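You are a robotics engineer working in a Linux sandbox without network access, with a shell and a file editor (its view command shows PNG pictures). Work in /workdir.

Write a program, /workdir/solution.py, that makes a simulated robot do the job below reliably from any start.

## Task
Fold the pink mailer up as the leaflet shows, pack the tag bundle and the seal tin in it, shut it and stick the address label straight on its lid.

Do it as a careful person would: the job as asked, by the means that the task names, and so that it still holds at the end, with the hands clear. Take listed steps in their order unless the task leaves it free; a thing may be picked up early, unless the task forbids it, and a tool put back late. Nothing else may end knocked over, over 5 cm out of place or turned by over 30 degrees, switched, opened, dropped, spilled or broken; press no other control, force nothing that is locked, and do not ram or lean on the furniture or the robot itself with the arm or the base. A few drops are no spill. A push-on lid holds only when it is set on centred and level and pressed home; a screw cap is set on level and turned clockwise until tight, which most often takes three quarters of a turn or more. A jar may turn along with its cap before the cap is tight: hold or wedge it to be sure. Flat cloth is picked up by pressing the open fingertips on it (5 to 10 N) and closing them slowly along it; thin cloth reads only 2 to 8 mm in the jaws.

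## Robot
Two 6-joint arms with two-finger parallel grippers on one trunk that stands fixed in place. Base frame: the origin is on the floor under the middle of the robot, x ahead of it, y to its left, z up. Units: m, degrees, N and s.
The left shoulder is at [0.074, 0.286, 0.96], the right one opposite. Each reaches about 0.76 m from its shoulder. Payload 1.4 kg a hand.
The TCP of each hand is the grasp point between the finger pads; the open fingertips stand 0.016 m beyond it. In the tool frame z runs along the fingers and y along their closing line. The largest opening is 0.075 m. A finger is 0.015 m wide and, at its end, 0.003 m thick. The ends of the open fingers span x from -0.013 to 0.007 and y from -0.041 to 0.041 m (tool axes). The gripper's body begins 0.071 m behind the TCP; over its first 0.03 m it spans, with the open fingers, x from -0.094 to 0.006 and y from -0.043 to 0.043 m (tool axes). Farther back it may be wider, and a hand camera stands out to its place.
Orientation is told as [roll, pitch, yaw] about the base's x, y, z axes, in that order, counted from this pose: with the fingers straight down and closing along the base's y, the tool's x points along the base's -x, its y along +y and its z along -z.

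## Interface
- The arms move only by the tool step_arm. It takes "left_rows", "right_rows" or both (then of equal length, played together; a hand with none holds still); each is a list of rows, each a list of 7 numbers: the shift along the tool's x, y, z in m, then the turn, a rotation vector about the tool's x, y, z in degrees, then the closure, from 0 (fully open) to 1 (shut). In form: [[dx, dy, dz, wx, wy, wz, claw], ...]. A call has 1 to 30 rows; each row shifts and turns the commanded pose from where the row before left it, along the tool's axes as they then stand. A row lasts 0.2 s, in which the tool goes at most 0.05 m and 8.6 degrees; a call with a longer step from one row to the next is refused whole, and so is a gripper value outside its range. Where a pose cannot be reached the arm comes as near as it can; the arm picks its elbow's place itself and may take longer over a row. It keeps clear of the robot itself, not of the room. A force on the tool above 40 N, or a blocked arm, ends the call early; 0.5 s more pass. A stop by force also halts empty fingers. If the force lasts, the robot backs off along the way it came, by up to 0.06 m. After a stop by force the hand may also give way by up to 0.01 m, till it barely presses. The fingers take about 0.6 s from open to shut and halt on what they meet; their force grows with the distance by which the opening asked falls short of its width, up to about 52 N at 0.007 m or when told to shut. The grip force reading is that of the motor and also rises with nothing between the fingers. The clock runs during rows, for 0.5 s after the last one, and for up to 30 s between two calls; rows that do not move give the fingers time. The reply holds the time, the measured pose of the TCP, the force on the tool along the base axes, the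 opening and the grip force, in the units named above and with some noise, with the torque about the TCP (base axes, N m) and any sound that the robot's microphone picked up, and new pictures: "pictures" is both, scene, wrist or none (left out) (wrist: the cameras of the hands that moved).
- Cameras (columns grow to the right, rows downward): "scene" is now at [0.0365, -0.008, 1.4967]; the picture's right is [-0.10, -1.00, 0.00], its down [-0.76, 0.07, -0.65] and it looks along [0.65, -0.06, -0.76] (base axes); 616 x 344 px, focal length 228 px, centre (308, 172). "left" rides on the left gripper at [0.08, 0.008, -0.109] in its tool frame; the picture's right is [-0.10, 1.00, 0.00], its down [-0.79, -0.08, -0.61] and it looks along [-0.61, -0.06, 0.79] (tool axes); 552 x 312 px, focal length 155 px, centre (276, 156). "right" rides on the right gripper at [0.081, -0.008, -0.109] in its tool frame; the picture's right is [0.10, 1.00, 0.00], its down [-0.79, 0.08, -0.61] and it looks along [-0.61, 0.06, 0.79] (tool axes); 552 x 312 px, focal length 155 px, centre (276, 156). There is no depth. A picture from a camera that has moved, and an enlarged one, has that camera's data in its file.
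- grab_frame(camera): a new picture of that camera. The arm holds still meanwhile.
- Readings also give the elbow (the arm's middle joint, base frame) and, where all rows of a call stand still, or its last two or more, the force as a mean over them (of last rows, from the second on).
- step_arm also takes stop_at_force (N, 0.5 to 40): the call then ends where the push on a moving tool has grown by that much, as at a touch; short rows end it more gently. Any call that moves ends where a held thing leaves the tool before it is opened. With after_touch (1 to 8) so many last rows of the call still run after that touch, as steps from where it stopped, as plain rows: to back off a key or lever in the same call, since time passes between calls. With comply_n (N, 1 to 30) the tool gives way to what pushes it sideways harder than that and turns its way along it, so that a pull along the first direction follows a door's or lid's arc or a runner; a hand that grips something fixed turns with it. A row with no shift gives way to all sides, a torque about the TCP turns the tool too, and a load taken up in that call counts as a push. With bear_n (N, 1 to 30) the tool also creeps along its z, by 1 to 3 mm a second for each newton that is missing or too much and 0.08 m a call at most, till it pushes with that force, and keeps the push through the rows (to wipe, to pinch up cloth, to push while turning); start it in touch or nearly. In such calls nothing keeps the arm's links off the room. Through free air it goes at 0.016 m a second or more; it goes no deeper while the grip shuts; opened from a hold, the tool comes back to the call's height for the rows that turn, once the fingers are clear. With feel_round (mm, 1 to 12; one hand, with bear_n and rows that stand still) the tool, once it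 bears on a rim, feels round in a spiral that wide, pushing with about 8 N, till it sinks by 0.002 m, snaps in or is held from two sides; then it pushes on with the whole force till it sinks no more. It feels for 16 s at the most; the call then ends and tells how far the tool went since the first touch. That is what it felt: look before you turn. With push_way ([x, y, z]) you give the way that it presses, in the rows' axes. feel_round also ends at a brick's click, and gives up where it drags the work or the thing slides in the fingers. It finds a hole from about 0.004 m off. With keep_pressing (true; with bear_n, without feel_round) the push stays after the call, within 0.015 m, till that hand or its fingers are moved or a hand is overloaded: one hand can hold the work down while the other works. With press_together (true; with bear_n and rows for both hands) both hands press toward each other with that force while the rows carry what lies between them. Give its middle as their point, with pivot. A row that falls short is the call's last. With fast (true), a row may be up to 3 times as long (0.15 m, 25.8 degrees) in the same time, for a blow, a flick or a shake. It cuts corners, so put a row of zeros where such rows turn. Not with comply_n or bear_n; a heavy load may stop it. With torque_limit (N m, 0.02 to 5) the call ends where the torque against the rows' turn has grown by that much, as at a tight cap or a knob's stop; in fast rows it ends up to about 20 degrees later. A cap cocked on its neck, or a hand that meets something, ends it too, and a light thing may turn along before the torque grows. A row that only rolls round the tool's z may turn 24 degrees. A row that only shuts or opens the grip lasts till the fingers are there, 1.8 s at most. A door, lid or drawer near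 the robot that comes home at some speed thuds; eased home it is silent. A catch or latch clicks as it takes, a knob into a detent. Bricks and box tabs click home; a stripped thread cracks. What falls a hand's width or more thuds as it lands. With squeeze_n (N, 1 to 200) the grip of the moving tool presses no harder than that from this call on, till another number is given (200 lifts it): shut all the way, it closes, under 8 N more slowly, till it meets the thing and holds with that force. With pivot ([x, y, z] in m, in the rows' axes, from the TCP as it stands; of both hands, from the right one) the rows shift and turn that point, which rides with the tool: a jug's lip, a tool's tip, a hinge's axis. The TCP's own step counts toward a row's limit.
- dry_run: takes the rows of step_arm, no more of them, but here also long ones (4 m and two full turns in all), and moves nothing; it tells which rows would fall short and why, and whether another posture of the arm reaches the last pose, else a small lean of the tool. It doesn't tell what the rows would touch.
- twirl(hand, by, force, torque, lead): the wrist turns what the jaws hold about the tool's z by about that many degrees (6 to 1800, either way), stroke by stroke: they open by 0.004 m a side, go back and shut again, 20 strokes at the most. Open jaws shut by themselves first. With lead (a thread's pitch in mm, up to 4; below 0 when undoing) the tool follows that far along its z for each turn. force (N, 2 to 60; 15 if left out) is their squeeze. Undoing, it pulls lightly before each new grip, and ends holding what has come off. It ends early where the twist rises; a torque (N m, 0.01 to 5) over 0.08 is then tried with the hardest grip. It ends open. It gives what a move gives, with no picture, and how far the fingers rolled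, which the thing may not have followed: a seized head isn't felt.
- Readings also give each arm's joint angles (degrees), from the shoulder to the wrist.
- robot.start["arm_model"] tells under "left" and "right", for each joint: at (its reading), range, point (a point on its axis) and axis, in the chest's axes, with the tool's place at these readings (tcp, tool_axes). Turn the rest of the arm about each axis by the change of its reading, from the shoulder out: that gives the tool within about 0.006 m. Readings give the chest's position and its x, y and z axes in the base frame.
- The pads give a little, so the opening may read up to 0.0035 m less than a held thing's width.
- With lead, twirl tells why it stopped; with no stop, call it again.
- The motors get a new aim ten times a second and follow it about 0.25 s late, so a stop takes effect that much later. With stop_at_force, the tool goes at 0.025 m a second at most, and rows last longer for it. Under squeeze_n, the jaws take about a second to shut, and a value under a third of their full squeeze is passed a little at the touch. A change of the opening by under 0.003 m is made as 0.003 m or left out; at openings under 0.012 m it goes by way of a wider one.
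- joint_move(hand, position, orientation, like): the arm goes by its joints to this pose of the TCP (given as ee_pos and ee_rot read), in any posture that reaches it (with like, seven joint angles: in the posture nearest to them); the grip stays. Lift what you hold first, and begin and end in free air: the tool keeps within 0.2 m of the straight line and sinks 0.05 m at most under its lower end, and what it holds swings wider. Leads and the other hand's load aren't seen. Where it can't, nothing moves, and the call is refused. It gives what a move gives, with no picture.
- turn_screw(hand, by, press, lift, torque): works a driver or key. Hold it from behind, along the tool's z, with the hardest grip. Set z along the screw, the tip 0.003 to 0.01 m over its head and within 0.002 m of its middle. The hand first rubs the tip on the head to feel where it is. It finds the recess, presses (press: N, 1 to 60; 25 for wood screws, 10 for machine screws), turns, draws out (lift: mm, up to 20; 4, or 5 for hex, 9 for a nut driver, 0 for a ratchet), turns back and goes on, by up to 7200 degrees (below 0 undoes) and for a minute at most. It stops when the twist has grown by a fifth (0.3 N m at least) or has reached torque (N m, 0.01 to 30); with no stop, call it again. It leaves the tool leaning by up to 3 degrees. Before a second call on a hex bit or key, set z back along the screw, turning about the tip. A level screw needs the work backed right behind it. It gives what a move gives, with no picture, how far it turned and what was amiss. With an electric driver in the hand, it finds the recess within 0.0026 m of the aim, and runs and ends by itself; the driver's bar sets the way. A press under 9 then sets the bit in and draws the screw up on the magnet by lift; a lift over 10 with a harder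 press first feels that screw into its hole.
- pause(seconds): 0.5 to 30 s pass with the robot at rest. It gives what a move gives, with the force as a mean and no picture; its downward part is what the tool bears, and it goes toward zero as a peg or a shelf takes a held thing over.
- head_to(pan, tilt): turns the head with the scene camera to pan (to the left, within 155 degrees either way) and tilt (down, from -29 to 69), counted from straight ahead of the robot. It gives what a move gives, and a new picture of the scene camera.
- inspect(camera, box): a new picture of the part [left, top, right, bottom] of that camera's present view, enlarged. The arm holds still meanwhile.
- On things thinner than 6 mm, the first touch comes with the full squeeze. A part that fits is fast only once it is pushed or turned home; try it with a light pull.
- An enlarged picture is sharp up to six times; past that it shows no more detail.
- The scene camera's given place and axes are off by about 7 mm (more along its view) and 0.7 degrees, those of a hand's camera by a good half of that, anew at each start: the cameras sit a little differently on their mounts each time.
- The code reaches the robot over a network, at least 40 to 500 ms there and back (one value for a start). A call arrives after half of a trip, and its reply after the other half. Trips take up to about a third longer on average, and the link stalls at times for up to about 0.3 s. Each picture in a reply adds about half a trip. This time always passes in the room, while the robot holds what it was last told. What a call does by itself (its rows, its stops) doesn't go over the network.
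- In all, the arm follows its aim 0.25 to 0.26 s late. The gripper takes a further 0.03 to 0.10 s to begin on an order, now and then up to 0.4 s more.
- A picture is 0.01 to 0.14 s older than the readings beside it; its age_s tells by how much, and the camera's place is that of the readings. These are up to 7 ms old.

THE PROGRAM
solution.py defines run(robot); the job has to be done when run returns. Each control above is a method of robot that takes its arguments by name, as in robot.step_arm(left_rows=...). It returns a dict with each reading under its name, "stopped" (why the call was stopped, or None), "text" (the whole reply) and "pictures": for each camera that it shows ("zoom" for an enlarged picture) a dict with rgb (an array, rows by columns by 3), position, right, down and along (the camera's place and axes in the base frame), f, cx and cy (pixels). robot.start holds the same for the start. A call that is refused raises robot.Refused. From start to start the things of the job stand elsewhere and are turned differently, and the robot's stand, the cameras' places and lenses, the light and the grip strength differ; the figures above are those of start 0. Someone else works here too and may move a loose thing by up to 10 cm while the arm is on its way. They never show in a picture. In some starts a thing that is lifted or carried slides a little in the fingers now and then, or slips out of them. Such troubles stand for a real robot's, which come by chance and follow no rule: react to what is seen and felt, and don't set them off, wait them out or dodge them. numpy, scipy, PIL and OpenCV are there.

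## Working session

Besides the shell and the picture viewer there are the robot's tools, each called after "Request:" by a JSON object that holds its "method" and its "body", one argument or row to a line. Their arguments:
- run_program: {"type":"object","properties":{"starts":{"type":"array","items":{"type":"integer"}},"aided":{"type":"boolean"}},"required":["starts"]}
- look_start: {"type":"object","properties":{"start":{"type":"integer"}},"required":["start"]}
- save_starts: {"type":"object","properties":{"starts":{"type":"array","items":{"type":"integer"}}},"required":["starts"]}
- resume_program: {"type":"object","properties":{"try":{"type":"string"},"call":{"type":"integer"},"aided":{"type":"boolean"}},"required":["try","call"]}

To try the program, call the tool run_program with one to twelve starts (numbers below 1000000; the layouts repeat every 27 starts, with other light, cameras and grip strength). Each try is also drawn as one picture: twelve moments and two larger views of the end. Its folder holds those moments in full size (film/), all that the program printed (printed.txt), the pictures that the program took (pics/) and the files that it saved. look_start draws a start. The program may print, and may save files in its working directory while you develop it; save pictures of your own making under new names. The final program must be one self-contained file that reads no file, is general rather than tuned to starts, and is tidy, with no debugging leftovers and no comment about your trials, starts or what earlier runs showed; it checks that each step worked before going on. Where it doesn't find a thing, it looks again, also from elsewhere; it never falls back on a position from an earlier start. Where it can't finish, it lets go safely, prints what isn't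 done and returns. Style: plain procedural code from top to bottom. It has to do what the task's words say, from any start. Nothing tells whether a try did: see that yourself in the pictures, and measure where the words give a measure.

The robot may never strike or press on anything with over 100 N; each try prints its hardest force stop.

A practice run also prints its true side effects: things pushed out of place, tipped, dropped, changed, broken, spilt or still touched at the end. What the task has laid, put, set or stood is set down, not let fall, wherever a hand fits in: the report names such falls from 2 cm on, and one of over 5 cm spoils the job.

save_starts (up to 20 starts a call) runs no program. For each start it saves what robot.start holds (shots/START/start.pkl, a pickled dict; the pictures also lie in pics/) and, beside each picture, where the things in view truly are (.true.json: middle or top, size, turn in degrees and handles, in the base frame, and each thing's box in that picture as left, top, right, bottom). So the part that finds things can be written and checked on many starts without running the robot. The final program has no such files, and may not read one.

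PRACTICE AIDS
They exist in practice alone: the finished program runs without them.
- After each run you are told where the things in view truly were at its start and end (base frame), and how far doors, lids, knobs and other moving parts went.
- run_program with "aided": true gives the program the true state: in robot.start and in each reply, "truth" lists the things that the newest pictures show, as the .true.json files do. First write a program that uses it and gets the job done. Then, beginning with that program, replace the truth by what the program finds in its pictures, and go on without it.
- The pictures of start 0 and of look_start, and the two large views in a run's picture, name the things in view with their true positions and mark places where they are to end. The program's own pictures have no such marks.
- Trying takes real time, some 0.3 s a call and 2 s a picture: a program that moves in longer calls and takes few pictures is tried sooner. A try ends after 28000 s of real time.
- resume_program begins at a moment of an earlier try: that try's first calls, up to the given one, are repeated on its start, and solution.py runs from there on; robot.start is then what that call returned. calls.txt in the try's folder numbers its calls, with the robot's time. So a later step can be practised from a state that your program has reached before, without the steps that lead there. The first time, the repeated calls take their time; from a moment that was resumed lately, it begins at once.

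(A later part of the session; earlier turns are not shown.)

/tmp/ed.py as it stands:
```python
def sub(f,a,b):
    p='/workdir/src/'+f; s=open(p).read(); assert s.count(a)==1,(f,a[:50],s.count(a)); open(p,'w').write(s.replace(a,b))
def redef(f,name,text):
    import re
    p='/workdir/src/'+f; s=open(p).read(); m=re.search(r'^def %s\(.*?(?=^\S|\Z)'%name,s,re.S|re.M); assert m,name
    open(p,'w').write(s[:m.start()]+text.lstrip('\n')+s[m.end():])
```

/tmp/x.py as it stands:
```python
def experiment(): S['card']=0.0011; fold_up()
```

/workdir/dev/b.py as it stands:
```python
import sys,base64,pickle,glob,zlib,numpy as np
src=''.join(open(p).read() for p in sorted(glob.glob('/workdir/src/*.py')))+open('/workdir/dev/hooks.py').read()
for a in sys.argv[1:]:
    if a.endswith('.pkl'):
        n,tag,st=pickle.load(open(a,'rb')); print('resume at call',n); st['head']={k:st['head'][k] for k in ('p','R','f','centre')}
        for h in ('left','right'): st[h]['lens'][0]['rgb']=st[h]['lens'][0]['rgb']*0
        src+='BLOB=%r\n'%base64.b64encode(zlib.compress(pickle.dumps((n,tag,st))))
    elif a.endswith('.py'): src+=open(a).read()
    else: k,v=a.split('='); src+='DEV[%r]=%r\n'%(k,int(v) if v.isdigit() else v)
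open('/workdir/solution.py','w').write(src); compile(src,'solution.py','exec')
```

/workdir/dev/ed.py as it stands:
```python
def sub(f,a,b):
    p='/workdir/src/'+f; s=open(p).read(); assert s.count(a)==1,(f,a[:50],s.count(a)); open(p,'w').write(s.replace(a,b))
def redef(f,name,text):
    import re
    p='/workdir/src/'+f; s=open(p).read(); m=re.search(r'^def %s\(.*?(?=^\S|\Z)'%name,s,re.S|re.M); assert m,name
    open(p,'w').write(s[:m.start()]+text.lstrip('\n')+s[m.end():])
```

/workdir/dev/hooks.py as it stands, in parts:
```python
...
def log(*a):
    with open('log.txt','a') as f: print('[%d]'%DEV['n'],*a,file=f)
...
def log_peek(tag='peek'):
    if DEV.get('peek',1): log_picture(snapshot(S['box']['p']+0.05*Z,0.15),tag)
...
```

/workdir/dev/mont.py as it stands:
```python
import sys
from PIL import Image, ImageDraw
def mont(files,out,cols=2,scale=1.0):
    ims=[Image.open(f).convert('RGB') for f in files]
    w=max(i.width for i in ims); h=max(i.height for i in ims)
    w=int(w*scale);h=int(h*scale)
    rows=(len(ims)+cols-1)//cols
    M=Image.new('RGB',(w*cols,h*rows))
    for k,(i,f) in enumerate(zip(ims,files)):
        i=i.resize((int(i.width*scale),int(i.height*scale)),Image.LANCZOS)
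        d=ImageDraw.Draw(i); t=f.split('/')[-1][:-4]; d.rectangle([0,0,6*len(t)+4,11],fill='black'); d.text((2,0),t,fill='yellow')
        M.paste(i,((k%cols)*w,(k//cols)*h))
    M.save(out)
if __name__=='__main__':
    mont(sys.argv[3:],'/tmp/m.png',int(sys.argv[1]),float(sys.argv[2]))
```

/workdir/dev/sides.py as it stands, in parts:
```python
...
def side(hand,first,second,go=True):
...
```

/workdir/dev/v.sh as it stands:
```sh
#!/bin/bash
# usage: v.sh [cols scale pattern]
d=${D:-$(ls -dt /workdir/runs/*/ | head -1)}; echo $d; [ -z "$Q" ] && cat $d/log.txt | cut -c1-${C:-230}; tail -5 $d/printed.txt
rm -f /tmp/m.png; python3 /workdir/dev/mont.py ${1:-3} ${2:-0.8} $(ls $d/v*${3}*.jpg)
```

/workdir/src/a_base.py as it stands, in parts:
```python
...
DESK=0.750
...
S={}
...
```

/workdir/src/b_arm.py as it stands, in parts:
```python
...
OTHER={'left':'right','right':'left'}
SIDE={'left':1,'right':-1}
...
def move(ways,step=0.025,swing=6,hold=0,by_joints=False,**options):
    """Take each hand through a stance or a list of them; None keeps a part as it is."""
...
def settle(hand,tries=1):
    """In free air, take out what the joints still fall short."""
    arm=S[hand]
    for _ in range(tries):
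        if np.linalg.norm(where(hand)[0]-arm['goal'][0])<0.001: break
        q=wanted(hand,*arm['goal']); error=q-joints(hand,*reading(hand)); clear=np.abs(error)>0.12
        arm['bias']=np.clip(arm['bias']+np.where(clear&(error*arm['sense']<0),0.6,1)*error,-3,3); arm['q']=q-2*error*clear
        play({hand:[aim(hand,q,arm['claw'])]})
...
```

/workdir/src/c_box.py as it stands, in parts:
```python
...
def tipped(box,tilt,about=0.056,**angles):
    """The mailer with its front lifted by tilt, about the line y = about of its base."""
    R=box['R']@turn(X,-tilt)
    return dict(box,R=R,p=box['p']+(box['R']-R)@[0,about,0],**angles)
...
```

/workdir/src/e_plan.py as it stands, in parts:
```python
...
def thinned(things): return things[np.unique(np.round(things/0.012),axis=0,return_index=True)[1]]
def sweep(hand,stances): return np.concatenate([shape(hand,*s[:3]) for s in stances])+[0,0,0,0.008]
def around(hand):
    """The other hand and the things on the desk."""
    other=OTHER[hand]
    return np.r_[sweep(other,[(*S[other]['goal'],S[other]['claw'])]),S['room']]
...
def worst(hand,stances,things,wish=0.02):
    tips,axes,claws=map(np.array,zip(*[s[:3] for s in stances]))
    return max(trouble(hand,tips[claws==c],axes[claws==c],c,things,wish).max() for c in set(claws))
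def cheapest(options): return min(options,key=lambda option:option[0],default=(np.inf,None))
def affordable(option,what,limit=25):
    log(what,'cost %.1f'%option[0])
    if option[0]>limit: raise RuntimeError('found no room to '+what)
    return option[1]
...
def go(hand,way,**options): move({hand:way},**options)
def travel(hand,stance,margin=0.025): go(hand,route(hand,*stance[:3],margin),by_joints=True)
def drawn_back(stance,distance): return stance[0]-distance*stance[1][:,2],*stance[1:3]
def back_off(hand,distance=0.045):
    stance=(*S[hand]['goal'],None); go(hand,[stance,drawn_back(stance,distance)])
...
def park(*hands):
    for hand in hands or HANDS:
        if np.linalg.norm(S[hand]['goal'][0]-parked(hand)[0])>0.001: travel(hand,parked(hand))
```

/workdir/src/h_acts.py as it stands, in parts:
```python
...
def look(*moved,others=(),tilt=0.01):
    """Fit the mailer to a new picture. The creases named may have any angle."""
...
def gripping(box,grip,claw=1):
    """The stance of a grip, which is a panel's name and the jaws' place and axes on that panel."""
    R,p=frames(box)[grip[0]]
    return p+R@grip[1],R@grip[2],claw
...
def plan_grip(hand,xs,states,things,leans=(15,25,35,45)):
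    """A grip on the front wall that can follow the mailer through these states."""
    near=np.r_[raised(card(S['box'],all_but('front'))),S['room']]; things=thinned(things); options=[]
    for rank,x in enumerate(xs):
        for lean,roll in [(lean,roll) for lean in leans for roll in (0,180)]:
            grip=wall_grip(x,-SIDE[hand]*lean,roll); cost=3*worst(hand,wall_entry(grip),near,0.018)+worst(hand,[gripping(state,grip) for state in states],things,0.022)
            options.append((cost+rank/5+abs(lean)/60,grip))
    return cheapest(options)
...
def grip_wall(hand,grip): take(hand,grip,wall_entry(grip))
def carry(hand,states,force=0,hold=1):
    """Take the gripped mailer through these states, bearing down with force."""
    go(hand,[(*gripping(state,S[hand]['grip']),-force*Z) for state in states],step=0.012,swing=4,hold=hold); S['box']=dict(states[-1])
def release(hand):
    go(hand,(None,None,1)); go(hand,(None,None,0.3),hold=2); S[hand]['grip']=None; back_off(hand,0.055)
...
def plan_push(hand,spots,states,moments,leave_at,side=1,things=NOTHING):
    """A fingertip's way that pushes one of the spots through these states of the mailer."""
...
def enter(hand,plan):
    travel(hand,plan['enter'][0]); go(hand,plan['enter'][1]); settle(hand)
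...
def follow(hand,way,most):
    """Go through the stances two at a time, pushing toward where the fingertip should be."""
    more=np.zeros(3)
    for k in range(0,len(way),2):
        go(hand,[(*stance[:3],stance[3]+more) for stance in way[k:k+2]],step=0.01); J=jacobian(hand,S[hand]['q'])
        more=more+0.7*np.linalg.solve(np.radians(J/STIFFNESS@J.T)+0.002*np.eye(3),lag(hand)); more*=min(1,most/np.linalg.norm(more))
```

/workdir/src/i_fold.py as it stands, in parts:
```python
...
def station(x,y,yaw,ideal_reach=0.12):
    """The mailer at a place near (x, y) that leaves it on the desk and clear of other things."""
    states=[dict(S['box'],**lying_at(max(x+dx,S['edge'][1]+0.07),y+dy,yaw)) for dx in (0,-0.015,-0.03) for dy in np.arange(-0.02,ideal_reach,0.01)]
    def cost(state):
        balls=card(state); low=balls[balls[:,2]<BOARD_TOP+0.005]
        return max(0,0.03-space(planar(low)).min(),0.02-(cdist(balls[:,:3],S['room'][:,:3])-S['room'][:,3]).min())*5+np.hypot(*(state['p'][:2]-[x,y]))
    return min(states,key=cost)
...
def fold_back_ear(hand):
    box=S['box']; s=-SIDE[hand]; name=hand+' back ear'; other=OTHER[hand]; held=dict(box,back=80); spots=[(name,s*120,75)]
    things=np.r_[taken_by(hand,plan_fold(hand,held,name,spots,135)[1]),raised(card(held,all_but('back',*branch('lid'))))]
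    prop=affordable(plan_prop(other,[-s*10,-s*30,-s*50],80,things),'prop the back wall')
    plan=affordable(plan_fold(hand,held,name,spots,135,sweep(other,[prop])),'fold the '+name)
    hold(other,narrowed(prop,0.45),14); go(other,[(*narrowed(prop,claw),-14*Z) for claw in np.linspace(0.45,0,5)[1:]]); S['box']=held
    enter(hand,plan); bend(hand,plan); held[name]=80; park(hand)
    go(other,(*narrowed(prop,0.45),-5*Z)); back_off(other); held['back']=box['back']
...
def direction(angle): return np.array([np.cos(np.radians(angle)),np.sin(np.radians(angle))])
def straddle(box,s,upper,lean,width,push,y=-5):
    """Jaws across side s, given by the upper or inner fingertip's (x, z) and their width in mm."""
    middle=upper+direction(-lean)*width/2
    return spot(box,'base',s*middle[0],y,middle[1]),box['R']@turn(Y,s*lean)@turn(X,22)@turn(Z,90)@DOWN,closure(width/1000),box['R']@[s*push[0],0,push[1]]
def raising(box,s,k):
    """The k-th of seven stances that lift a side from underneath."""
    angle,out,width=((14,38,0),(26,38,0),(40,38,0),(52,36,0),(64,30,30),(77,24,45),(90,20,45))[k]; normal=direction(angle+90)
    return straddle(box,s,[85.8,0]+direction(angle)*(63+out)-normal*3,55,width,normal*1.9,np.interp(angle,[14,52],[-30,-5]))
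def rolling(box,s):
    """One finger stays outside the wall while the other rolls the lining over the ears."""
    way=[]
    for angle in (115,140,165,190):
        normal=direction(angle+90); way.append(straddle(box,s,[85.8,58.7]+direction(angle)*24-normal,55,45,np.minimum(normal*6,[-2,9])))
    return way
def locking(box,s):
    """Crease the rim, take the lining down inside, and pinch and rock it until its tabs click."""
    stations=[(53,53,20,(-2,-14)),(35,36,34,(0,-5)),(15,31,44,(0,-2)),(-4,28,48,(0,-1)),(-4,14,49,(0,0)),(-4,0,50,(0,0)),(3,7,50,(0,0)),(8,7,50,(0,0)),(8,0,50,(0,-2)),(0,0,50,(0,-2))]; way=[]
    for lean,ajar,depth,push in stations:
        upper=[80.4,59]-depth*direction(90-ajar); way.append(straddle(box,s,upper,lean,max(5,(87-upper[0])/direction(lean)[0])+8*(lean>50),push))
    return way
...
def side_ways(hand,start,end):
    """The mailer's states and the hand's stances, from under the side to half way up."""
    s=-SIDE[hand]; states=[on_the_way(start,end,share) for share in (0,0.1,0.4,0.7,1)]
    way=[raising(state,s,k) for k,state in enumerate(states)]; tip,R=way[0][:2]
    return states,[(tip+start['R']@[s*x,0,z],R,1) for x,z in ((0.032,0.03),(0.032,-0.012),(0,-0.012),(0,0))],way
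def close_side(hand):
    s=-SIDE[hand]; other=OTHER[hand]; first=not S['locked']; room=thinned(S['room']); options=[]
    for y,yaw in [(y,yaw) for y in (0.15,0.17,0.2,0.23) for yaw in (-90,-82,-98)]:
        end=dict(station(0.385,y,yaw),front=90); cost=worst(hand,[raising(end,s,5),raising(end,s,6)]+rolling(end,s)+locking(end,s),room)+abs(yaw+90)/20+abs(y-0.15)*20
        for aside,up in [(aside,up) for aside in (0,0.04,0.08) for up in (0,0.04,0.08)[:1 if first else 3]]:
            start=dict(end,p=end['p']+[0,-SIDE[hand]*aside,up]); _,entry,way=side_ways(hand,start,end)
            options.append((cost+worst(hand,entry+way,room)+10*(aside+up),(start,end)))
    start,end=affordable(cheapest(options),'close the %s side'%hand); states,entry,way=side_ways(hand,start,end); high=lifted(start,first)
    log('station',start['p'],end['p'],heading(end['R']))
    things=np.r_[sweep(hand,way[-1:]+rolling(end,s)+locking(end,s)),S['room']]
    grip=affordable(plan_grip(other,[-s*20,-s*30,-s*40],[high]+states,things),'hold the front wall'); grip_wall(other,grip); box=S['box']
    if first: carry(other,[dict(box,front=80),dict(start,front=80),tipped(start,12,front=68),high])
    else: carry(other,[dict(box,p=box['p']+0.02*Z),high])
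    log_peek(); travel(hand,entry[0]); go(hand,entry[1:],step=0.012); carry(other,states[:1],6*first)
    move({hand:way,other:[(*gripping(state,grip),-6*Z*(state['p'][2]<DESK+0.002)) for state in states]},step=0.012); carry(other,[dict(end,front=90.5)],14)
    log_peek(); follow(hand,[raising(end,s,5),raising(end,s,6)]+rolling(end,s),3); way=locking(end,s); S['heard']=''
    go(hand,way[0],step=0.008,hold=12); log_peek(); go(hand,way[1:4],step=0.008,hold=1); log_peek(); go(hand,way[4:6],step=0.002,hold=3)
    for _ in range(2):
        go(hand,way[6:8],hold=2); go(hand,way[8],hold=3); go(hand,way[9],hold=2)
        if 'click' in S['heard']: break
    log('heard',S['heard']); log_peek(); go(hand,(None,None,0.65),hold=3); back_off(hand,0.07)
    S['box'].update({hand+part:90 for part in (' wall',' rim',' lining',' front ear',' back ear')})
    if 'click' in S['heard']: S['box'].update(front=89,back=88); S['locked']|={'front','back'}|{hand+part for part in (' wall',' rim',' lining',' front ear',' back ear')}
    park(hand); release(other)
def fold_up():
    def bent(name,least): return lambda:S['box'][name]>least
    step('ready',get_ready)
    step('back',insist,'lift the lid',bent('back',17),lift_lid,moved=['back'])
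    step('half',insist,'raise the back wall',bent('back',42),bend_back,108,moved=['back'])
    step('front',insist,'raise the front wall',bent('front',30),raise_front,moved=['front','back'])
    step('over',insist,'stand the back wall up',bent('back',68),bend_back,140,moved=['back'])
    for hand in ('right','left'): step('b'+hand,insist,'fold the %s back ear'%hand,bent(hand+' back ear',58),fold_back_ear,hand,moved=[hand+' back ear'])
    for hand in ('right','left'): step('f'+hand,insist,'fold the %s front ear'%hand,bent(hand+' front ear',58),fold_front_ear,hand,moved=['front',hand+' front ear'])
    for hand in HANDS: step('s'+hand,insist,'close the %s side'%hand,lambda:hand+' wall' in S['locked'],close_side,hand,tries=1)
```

View /tmp/m.png

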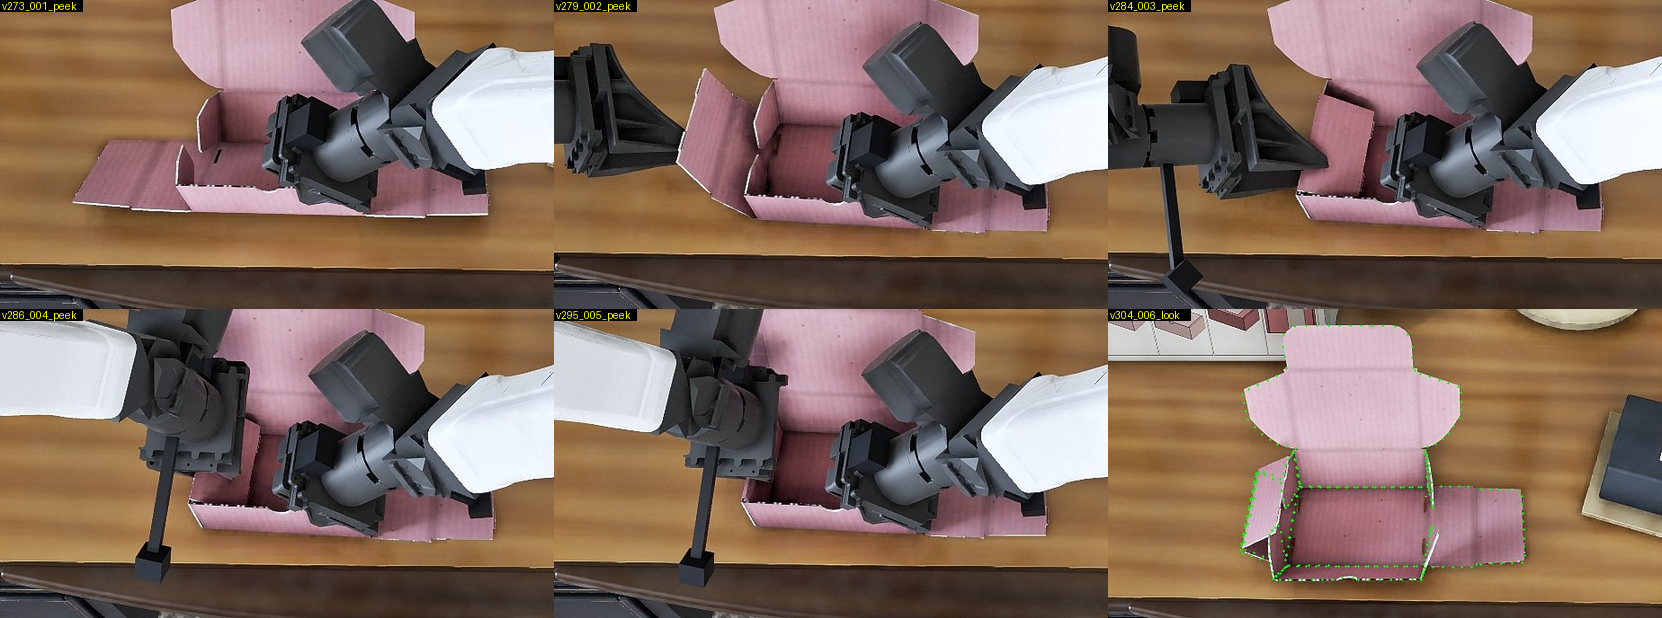

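```bash
cd /workdir; cat dev/sides.py | cut -c1-300; grep -l "click" runs/*/printed.txt runs/*/log.txt; for r in 052 053 054; do echo $r; grep -h " T \|click" runs/${r}*/log.txt | cut -c1-150 | tail -14; done
```

```text
def straddle(box,s,upper,lean,gap,push,y=0,front=22):
    R=box['R']@turn(Y,s*lean)@turn(X,front)@turn(Z,90)@DOWN; down=np.array([np.cos(np.radians(lean)),0,-np.sin(np.radians(lean))])
    return spot(box,'base',*(np.array([upper[0],y,upper[1]])+down*gap/2)*[s,1,1]),R,float(np.clip(1-gap/75,0,1)),box['R']@[s*push[0],0,push[1]]
def side_way(box,s,r=20):
    way=[]
    for a,far,gap in ((14,38,0),(26,38,0),(40,38,0),(52,36,0),(64,30,30),(77,24,45),(90,r,45)):
        c,n=np.array([np.cos(np.radians(a)),np.sin(np.radians(a))]),np.array([-np.sin(np.radians(a)),np.cos(np.radians(a))])
        way.append(straddle(box,s,[85.8,0]+c*(63+far)-n*3,55,gap,n*1.9,np.interp(a,[14,52],[-30,-5])))
    for roll in (25,50,75,100):
        a=np.radians(90+roll); c,n=np.array([np.cos(a),np.sin(a)]),np.array([-np.sin(a),np.cos(a)])
        push=n*6; push[0]=min(push[0],-2)
        way.append(straddle(box,s,[85.8,58.7]+c*(r+4)-n,55,45,push,-5))
    for lean,left,far,push in ((53,53,r,(-2,-14)),(35,36,34,(0,-5)),(15,31,44,(0,-2)),(-4,28,48,(0,-1)),(-4,14,49,(0,0)),(-4,0,50,(0,0)),(3,7,50,(0,0)),(8,7,50,(0,0)),(8,0,50,(0,-2)),(0,0,50,(0,-2))):
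        upper=[80.4,59]-far*np.array([np.sin(np.radians(left)),np.cos(np.radians(left))])
        way.append(straddle(box,s,upper,lean,max(5,(87-upper[0])/np.cos(np.radians(lean)))+8*(lean>50),push,-5))
    return way
def side(hand,first,second,go=True):
    box=S['box']; s=-SIDE[hand]; k='LR'[s>0]; other=OTHER[hand]; x,lean,flip=S['grip']
    boxes=[dict(box,front=90,**dict(zip('pR',between((first['p'],first['R']),(second['p'],second['R']),a)))) for a in (0,0.1,0.4,0.7,1)]
    way=[side_way(b,s)[n] for n,b in enumerate(boxes)]; tip,R=way[0][:2]; held=[(*on_wall(b,x,32,90,lean,flip,1),-6*Z) for b in boxes]
    entry=[(tip+first['R']@[s*0.032,0,z],R,1) for z in (0.03,-0.012)]+[(tip-0.012*Z,R,1)]; lifted=tipped(boxes[0],22,front=68)
    if not go:
        why(hand,entry+way+side_way(boxes[-1],s)[5:],S['room']); why(other,held+[on_wall(lifted,x,32,68,lean,flip,1)]); return
    wall_to(other,75,3); wall_to(other,68,0,tipped(box,12)); wall_to(other,68,0,lifted); box.update(lifted)
    travel(hand,*entry[0]); move(step=0.012,**{hand:entry[1:]+[way[0][:3]]}); wall_to(other,90,6,boxes[0])
    move(step=0.012,**{hand:way,other:held}); wall_to(other,91,14,boxes[-1]); box.update(boxes[-1]); look('down'); mark('i'+k)
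def roll(hand,first=0):
    box=S['box']; s=-SIDE[hand]; way=side_way(box,s); k='LR'[s>0]
    follow(hand,way[first:11],3,every=2); move(step=0.008,hold=12,**{hand:way[11]}); peek(hand,'crease',130)
    move(step=0.008,hold=1,**{hand:way[12:15]}); peek(hand,'deep',130); show(hand); move(step=0.002,hold=3,**{hand:way[15:17]}); move(hold=2,**{hand:way[17:19]}); move(hold=3,**{hand:way[19]}); move(hold=2,**{hand:way[20]}); peek(hand,'shut',130); show(hand)
    move(hold=3,**{hand:(None,None,0.65)}); back_off(hand,0.07); box.update({n+k:90 for n in ('outer','top','inner','fear','bear')})
def upright(hand):
    box=S['box']; s=-SIDE[hand]; a0=box['back']-6; angles=np.linspace(a0,97,3)
    c,plan=plan_push(hand,[('lid',s*x,y) for x,y in ((65,200),(65,150))],[dict(box,back=a) for a in angles],[0,0.03,0.08],0,things=around(hand)); told('upright',c,plan)
    enter(hand,plan); move(step=0.012,hold=10,**{hand:plan['way']}); zoom_at(B(0,30,60),100,'upright'); move(**{hand:plan['leave']}); box['back']=88; park(hand)
runs/054_start0/log.txt
runs/057_start0/log.txt
052
[206]    T over 394 176 751 -80 t0 | front 83 back 84 lid 1 tuck -1 fearL 84 bearL 79 fearR 90 bearR 90 outerR 90 topR 73 innerR 105 wingR 1
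[208]    T F2 394 176 751 -80 t0 | front 83 back 84 lid 1 tuck -1 fearL 84 bearL 79 fearR 90 bearR 90 outerR 90 topR 72 innerR 61 wingR 1
[210]    T F5 394 176 751 -80 t0 | front 83 back 84 lid 1 tuck -1 fearL 84 bearL 79 fearR 90 bearR 89 outerR 89 topR 73 innerR 61 wingR 1
[212]    T F10 394 176 751 -80 t0 | front 83 back 84 lid 1 tuck -1 fearL 84 bearL 79 fearR 89 bearR 89 outerR 89 topR 78 innerR 61 wingR 1
[214]    T F20 394 176 751 -80 t0 | front 83 back 84 lid 1 tuck -1 fearL 84 bearL 79 fearR 89 bearR 89 outerR 89 topR 81 innerR 61 wingR 1
[216]    T off 394 176 751 -80 t0 | front 52 back 84 lid 1 tuck -1 fearL 84 bearL 79 fearR 82 bearR 82 outerR 51 topR 42 innerR 56 wingR 1
[218]    T later 394 176 751 -80 t0 | front 52 back 84 lid 1 tuck -1 fearL 84 bearL 79 fearR 82 bearR 82 outerR 51 topR 42 innerR 56 wingR 1
[220]    T k 394 176 751 -80 t0 | front 52 back 84 lid 1 tuck -1 fearL 84 bearL 79 wingL 14
053
[203]    T w0 394 176 751 -80 t0 | front 83 lid 1 tuck -1 fearL 84 bearL 79 wingL 14
[205]    T w1 394 176 751 -80 t0 | front 83 lid 1 tuck -1 fearL 84 bearL 79 wingL 14
[207]    T w2 394 176 751 -80 t0 | front 83 lid 1 tuck -1 fearL 84 bearL 79 wingL 14
[208]    T slots 394 176 751 -80 t0 | front 83 lid 1 tuck -1 fearL 84 bearL 79 wingL 14
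[209]    T tabs 394 176 751 -80 t0 | front 83 lid 1 tuck -1 fearL 84 bearL 79 wingL 14
[214]    T tabs 394 176 751 -80 t0 | front 83 back 84 lid 1 tuck -1 fearL 84 bearL 79 wingL 14 innerR 105
[220]    T slots 393 177 751 -81 t0 | front 52 back 80 fearL 84 bearL 79 wingL 12 fearR 82 bearR 80 innerR 56
[221]    T slots 393 177 751 -81 t0 | front 52 back 80 fearL 84 bearL 79 wingL 12 fearR 82 bearR 80 outerR 51 innerR 56
054
[186]    T up 387 175 751 -80 t0 | front 89 back 82 lid 1 fearL 85 bearL 79 fearR 90 bearR 90 outerR 90 topR 4 innerR 3 wingR 2
[188]    T r7 387 175 751 -80 t0 | front 89 back 82 lid 1 fearL 85 bearL 79 fearR 90 bearR 90 outerR 90 topR 64 innerR 13 wingR 2
[190]    T r9 387 175 751 -80 t0 | front 89 back 84 lid 1 fearL 85 bearL 79 fearR 90 bearR 90 outerR 90 topR 86 innerR 40 wingR 2
[193]    T crease 387 175 751 -80 t0 | front 89 back 85 lid 1 fearL 85 bearL 79 fearR 90 bearR 90 outerR 90 topR 96 innerR 32 wingR 2
[196]    T r12 388 175 751 -80 t0 | front 89 back 86 lid 1 fearL 85 bearL 79 fearR 90 bearR 89 outerR 89 topR 101 innerR 47 wingR 2
[199]    T r13 388 175 751 -80 t0 | front 89 back 86 lid 1 fearL 85 bearL 79 fearR 90 bearR 89 outerR 89 topR 101 innerR 62 wingR 2
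[201]    T r14 388 175 751 -80 t0 | front 89 back 86 lid 1 fearL 85 bearL 79 fearR 90 bearR 89 outerR 89 topR 84 innerR 86 wingR 2
[203]   SOUND ['heard: click, click']
[204]    T r15 389 175 751 -80 t0 | front 89 back 86 lid 1 fearL 85 bearL 79 fearR 90 bearR 90 outerR 90 topR 87 innerR 93 wingR 2
[206]    T pinch 389 175 751 -80 t0 | front 89 back 86 lid 1 fearL 85 bearL 79 fearR 90 bearR 90 outerR 90 topR 87 innerR 93 wingR 2
[208]    T open 389 175 751 -80 t0 | front 89 back 87 lid 1 fearL 85 bearL 79 fearR 90 bearR 90 outerR 90 topR 87 innerR 93 wingR 2
[215]    T k 389 175 751 -80 t0 | front 89 back 87 lid 1 tuck -1 fearL 85 bearL 79 wingL 14
[216]    T end 389 175 751 -80 t0 | front 89 back 87 lid 1 tuck -1 fearL 85 bearL 79 wingL 14
```

```bash
cd /workdir; python3 - <<'EOF'
exec(open('/workdir/dev/ed.py').read())
redef('i_fold.py','close_side','''
def side_parts(hand): return [hand+part for part in (' wall',' rim',' lining',' front ear',' back ear')]
def side_station(hand):
    """Where to lift the mailer for a finger to get under a side, and where to close that side."""
    s=-SIDE[hand]; room=thinned(S['room']); options=[]
    for y,yaw in [(y,yaw) for y in (0.15,0.17,0.2,0.23) for yaw in (-90,-82,-98)]:
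        end=dict(station(0.385,y,yaw),front=90); cost=worst(hand,[raising(end,s,k) for k in (3,5,6)]+rolling(end,s)+locking(end,s),room)+abs(yaw+90)/20+abs(y-0.15)*20
        for aside,up in [(aside,up) for aside in (0,0.04,0.08) for up in (0,0.04,0.08)[:3 if S['locked'] else 1]]:
            start=dict(end,p=end['p']+[0,-SIDE[hand]*aside,up]); _,entry,way=side_ways(hand,start,end)
            options.append((cost+worst(hand,entry+way,room)+10*(aside+up),(start,end)))
    return affordable(cheapest(options),'close the %s side'%hand)
def raise_side(hand,start,end):
    """Lift the gripped mailer, get a finger under its side and bend that up while setting it down."""
    s=-SIDE[hand]; other=OTHER[hand]; box=S['box']; states,entry,way=side_ways(hand,start,end)
    if S['locked']: carry(other,[dict(box,p=box['p']+0.02*Z),lifted(start)])
    else: carry(other,[dict(box,front=80),dict(start,front=80),tipped(start,12,front=68),lifted(start)])
    log_peek(); travel(hand,entry[0]); go(hand,entry[1:],step=0.012); carry(other,states[:1],0 if S['locked'] else 6)
    move({hand:way,other:[(*gripping(state,S[other]['grip']),-6*Z*(state['p'][2]<DESK+0.002)) for state in states]},step=0.012); carry(other,[end],14)
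    follow(hand,[raising(end,s,5),raising(end,s,6)],3); go(hand,[raising(end,s,k)[:3] for k in (5,4,3,2)]); S['box'][hand+' wall']=50; back_off(hand)
def push_upright(hand):
    box=S['box']; states=[dict(box,back=angle) for angle in np.linspace(box['back']-5,98,3)]
    plan=affordable(plan_push(hand,[('lid',-SIDE[hand]*65,y) for y in (200,150)],states,[0,0.04,0.1],0,things=around(hand)),'push the back wall upright')
    enter(hand,plan); go(hand,plan['way'],step=0.012,hold=15); log_peek(); go(hand,plan['leave']); box['back']=85
def meeting(box,hand):
    """The way from outside a half raised side to where its lining lies over the ears."""
    s=-SIDE[hand]
    if box[hand+' rim']+box[hand+' lining']>40: way=[straddle(box,s,np.array([x,26])-70*direction(-55),55,70,(push,0)) for x,push in ((135,0),(105,-1),(88,-2))]+rolling(box,s)[2:]
    else: way=[raising(box,s,k) for k in range(int(np.clip(box[hand+' wall']/13-1.7,0,4)),7)]+rolling(box,s)
    return [drawn_back(way[0],0.05),way[0][:3]],way[1:]
def lock_side(hand):
    """Roll the lining over the ears and rock it until its tabs click into the base."""
    box=S['box']; entry,way=meeting(box,hand); travel(hand,entry[0]); go(hand,entry[1]); settle(hand); follow(hand,way,3); log_peek()
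    way=locking(box,-SIDE[hand]); S['heard']=''
    go(hand,way[0],step=0.008,hold=12); log_peek(); go(hand,way[1:4],step=0.008,hold=1); log_peek(); go(hand,way[4:6],step=0.002,hold=3)
    for _ in range(2):
        go(hand,way[6:8],hold=2); go(hand,way[8],hold=3); go(hand,way[9],hold=2)
        if 'click' in S['heard']: break
    log('heard',S['heard']); log_peek(); go(hand,(None,None,0.65),hold=3); back_off(hand,0.07); box.update(dict.fromkeys(side_parts(hand),90))
    if 'click' in S['heard']: box.update(front=89,back=88); S['locked']|={'front','back',*side_parts(hand)}
    else: box.update(zip(side_parts(hand),(50,42,60,80,80)))
def close_side(hand):
    s=-SIDE[hand]; other=OTHER[hand]; wall=hand+' wall'; start,end=side_station(hand); states=side_ways(hand,start,end)[0]
    things=np.r_[sweep(hand,[raising(end,s,4)]+rolling(end,s)+locking(end,s)),S['room']]
    grip_wall(other,affordable(plan_grip(other,[-s*20,-s*30,-s*40],[lifted(start)]+states,things),'hold the front wall'))
    if S['box'][wall]<25: raise_side(hand,start,end)
    else: carry(other,[dict(S['box'],front=85),dict(end,front=85),end]); carry(other,[end],14)
    park(hand); look(wall)
    if S['box'][wall]<25: raise RuntimeError('the side slipped off the finger')
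    if S['box']['back']<82: push_upright(hand)
    lock_side(hand); park(hand); release(other)
    if not S['locked']: S['box']['front']=52
''')
redef('i_fold.py','lifted','''
def lifted(box):
    """The mailer held up for a finger to get under a side: only its front, while it is limp."""
    return dict(box,p=box['p']+0.04*Z) if S['locked'] else tipped(box,22,front=68)
''')
sub('i_fold.py',"close_side,hand,tries=1)","close_side,hand,moved=side_parts(hand)[:3])")
sub('i_fold.py',"bent('back',68),bend_back,140,","bent('back',76),bend_back,152,")
sub('i_fold.py',"held=dict(box,back=80)","held=dict(box,back=86)")
sub('i_fold.py',"[-s*10,-s*30,-s*50],80,things","[-s*10,-s*30,-s*50],86,things")
EOF
python3 dev/b.py runs/069_start0/mark_over.pkl /tmp/x.py once=2
```

```text
resume at call 177
```

Request:
{"method": "resume_program", "body": {
  "try": "069_start0",
  "call": 177,
  "aided": true
}}

```text
start 0: the program ran to its end; ended at 728 s after 145 calls; force stops 0; side effects: none; picture: runs/072_start0/film.png
truly, at the start (base frame, m): pink mailer middle [0.428, 0.124, 0.751], turned -103.0 degrees; tag bundle middle [0.436, -0.348, 0.768], turned -18.0 degrees; pink mailer inside top [0.432, 0.123, 0.752], turned -103.0 degrees; seal tin middle [0.412, -0.421, 0.767], turned -18.0 degrees; address label middle [0.464, -0.262, 0.834], turned -18.0 degrees; pink mailer right front ear middle [0.322, 0.038, 0.751], turned to -0.0 degrees (shut 90.0, open 0.0); pink mailer front wall middle [0.345, 0.143, 0.751], turned to 0.0 degrees (shut 90.0, open 0.0); pink mailer right outer wall middle [0.401, 0.012, 0.751], turned to -0.0 degrees (shut 90.0, open 0.0); pink mailer right wall top middle [0.394, -0.019, 0.751], turned to 0.0 degrees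 (shut 90.0, open 0.0); pink mailer right inner wall middle [0.387, -0.049, 0.751], turned to 0.0 degrees (shut 90.0, open 0.0); pink mailer right back ear middle [0.484, -0.001, 0.751], turned to 0.0 degrees (shut 90.0, open 0.0); pink mailer left front ear middle [0.371, 0.248, 0.751], turned to -0.0 degrees (shut 90.0, open 0.0); pink mailer back wall middle [0.511, 0.104, 0.751], turned to -0.0 degrees (shut 90.0, open 0.0); pink mailer left outer wall middle [0.454, 0.236, 0.751], turned to -0.0 degrees (shut 90.0, open 0.0); pink mailer left wall top middle [0.461, 0.266, 0.751], turned to 0.0 degrees (shut 90.0, open 0.0); label feeder middle [0.476, -0.223, 0.796], turned -18.0 degrees
truly, at the end (base frame, m): pink mailer middle [0.388, 0.146, 0.751], turned -92.0 degrees; tag bundle middle [0.436, -0.348, 0.768], turned -18.0 degrees; pink mailer inside top [0.392, 0.146, 0.752], turned -92.0 degrees; seal tin middle [0.412, -0.421, 0.767], turned -18.0 degrees; address label middle [0.464, -0.262, 0.834], turned -18.0 degrees; pink mailer left lid wing middle [0.448, 0.243, 0.866], turned to 9.1 degrees (shut 90.0, open 0.0); pink mailer left wall top middle [0.391, 0.23, 0.809], turned to 89.6 degrees (shut 90.0, open 0.0); pink mailer left front ear middle [0.359, 0.231, 0.779], turned to 89.5 degrees (shut 90.0, open 0.0); pink mailer left outer wall middle [0.391, 0.232, 0.78], turned to 89.5 degrees (shut 90.0, open 0.0); pink mailer left inner wall middle [0.391, 0.227, 0.781], turned to 90.6 degrees (shut 90.0, open 0.0); pink mailer left back ear middle [0.424, 0.229, 0.78], turned to 89.5 degrees (shut 90.0, open 0.0); swap goods board middle [0.45, -0.305, 0.754], turned -18.0 degrees; pink mailer tuck flap middle [0.449, 0.144, 0.944], turned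 to 0.2 degrees (shut 90.0, open 0.0); pink mailer lid middle [0.448, 0.144, 0.864], turned to 2.1 degrees (shut 90.0, open 0.0); pink mailer front wall middle [0.332, 0.148, 0.78], turned to 89.0 degrees (shut 90.0, open 0.0); label feeder middle [0.476, -0.223, 0.796], turned -18.0 degrees
truly, parts that move: pink mailer right front ear turns from 90 (shut) to 0 (open) degrees: -0 at the start, -0 to 136 on the way, 79.3 at the end; pink mailer front wall turns from 90 (shut) to 0 (open) degrees: 0 at the start, 0 to 89.5 on the way, 89 at the end; pink mailer right outer wall turns from 90 (shut) to 0 (open) degrees: -0 at the start, -0.3 to 0.5 on the way, 0.3 at the end; pink mailer right wall top turns from 90 (shut) to 0 (open) degrees: 0 at the start, -0.1 to 0.4 on the way, -0.1 at the end; pink mailer right inner wall turns from 90 (shut) to 0 (open) degrees: 0 at the start, 0 to 0.3 on the way, 0.1 at the end; pink mailer right back ear turns from 90 (shut) to 0 (open) degrees: 0 at the start, -7.5 to 138 on the way, 80.1 at the end; pink mailer left front ear turns from 90 (shut) to 0 (open) degrees: -0 at the start, -0 to 143.1 on the way, 89.5 at the end; pink mailer back wall turns from 90 (shut) to 0 (open) degrees: -0 at the start, -0 to 91.8 on the way, 87.1 at the end
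While trying to close the right side, found no room to hold the front wall.
While trying to close the right side, found no room to hold the front wall.
```

```bash
cd /workdir; C=170 dev/v.sh 4 0.66 | grep -v '^  \+[~^F]\|cost [0-4]\.\| == ' | tail -80
```

```text
/workdir/runs/072_start0/
[177] #### over  t=362 real=0
[177] hold the mailer cost 5.8
[182]     hold right lag [-3  2  2] push 15.0
[187]     bend left lag [ 1 -2  2] push 1.5
[188]     peek T(404 127 751 -81 t0)  lid 15 RBE -8 LBE -8 LG 12
[194]   look (408 133 -80 t0) 0.90 T(403 127 751 -81 t0)  front 48 back ?/85 lid 5/0 LG 12/16
[194] #### bright  t=413 real=61
[197]     hold left lag [1 2 1] push 14.0
[203]     bend right lag [ 2 -5 -5] push 1.5
[204]     peek T(402 127 751 -82 t0)  front 47 back 73 lid 4 RBE 138
[210]   look (407 132 -81 t0) 0.84 T(402 127 751 -82 t0)  front 47 back ?/74 lid 4/0 RBE ?/80 LG 12/15
[210] #### bleft  t=463 real=128
[210] prop the back wall cost 5.3
[216]     hold right lag [-1  1  1] push 14.0
[222]     bend left lag [-3 -6 -5] push 1.5
[223]     peek T(403 127 751 -81 t0)  front 47 back 72 lid 4 RBE 80 LBE 140 LG 12
[230]   look (408 132 -81 t0) 0.84 T(403 127 751 -81 t0)  front 47 back ?/78 lid 4/0 RBE ?/80 LBE 82 LG 12
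[230] #### fright  t=518 real=200
[234] grip left front [-0.04  -0.088  0.   ] opening 0.0015
[240]     bend right lag [6 1 0] push 1.5
[241]     peek T(404 122 751 -82 t0)  front 80 back 72 RFE 136 RBE 80 LBE 82
[248]   look (423 129 -83 t0) 0.84 T(419 123 751 -83 t0)  front 48 back ?/77 lid 4/0 RFE ?/78 RBE ?/79 LBE 82 LG 12
[248] #### fleft  t=569 real=288
[253] grip right front [ 0.025 -0.088  0.   ] opening 0.0015
[259]     bend left lag [-5 10  4] push 1.5
[260]     peek T(415 126 751 -83 t0)  front 81 back 73 RFE 79 RBE 80 LFE 143 LBE 82
[268]   look (433 136 -82 t0) 0.84 T(429 130 751 -82 t0)  front 48 back ?/78 lid 3 RFE ?/77 RBE ?/79 LFE 84 LBE 82 LG 11
[268] #### sleft  t=620 real=373
[268] hold the front wall cost 5.1
[273] grip right front [ 0.03  -0.088  0.   ] opening 0.0015
[275]     peek T(392 149 775 -91 t23)  front 66 back 73 RFE 79 RBE 80 LFE 84 LBE 82
[285]   look (394 144 -91 t0) 0.88 T(391 139 751 -92 t0)  front 89 back 72 RFE 79 RBE 80 LFE 86 LBE 82 LW 42/45 LG ?/11
[290]     peek T(391 140 751 -92 t0)  front 90 back 92 lid 10 RFE 79 RBE 80 LFE 86 LBE 88 LG 11
[300]     peek T(391 140 751 -92 t0)  front 89 back 82 RFE 79 RBE 80 LFE 90 LBE 94 LW 90 LR 79 LL 45 LG 11
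[302]     peek T(391 140 751 -92 t0)  front 89 back 84 RFE 79 RBE 80 LFE 89 LBE 89 LW 88 LR 91 LL 41 LG 9
[303]   stopped: stopped in row 6 (left hand): the held thing left the tool; the commanded pose is now the 
[305]     peek T(391 140 751 -93 t0)  front 89 back 86 RFE 79 RBE 80 LFE 90 LBE 91 LW 90 LR 98 LL 59 LG 12
[306]   stopped: stopped in row 10 (left hand): the held thing left the tool; the commanded pose is now the
[309]   SOUND heard: click, click
[310]   stopped: stopped in row 3 (left hand): the held thing left the tool; the commanded pose is now the 
[311] heard heard: click, click
[312]     peek T(393 142 751 -92 t0)  front 89 back 87 RFE 79 RBE 80 LFE 90 LBE 90 LW 90 LR 90 LL 91 LG 12
[320]   look (392 151 -91 t0) 0.84 T(388 146 751 -92 t0)  RFE ?/82 RBE ?/87 LG 9
[320] #### sright  t=723 real=602
[320] hold the front wall cost 27.3
[320] SNAG found no room to hold the front wall
[321]   look (391 151 -91 t0) 0.84 T(388 146 751 -92 t0)  RFE ?/84 RBE ?/86 LG 9
[321] hold the front wall cost 27.3
[321] SNAG found no room to hold the front wall
[322]   look (391 151 -91 t0) 0.85 T(388 146 751 -92 t0)  RFE ?/84 RBE ?/85 LG 9
[322] FAILED old_up
    for hand in HANDS: step('s'+hand,insist,'close the %s side'%hand,lambda:hand+' wall' in S['locked'],close_side,hand,moved=side_parts(hand)[:3])
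    action(*a,**k)
    _insist(what,done,action,*a,**k)
    if not done(): raise RuntimeError('could not '+what)
RuntimeError: could not close the right side

While trying to close the right side, found no room to hold the front wall.
While trying to close the right side, found no room to hold the front wall.
```

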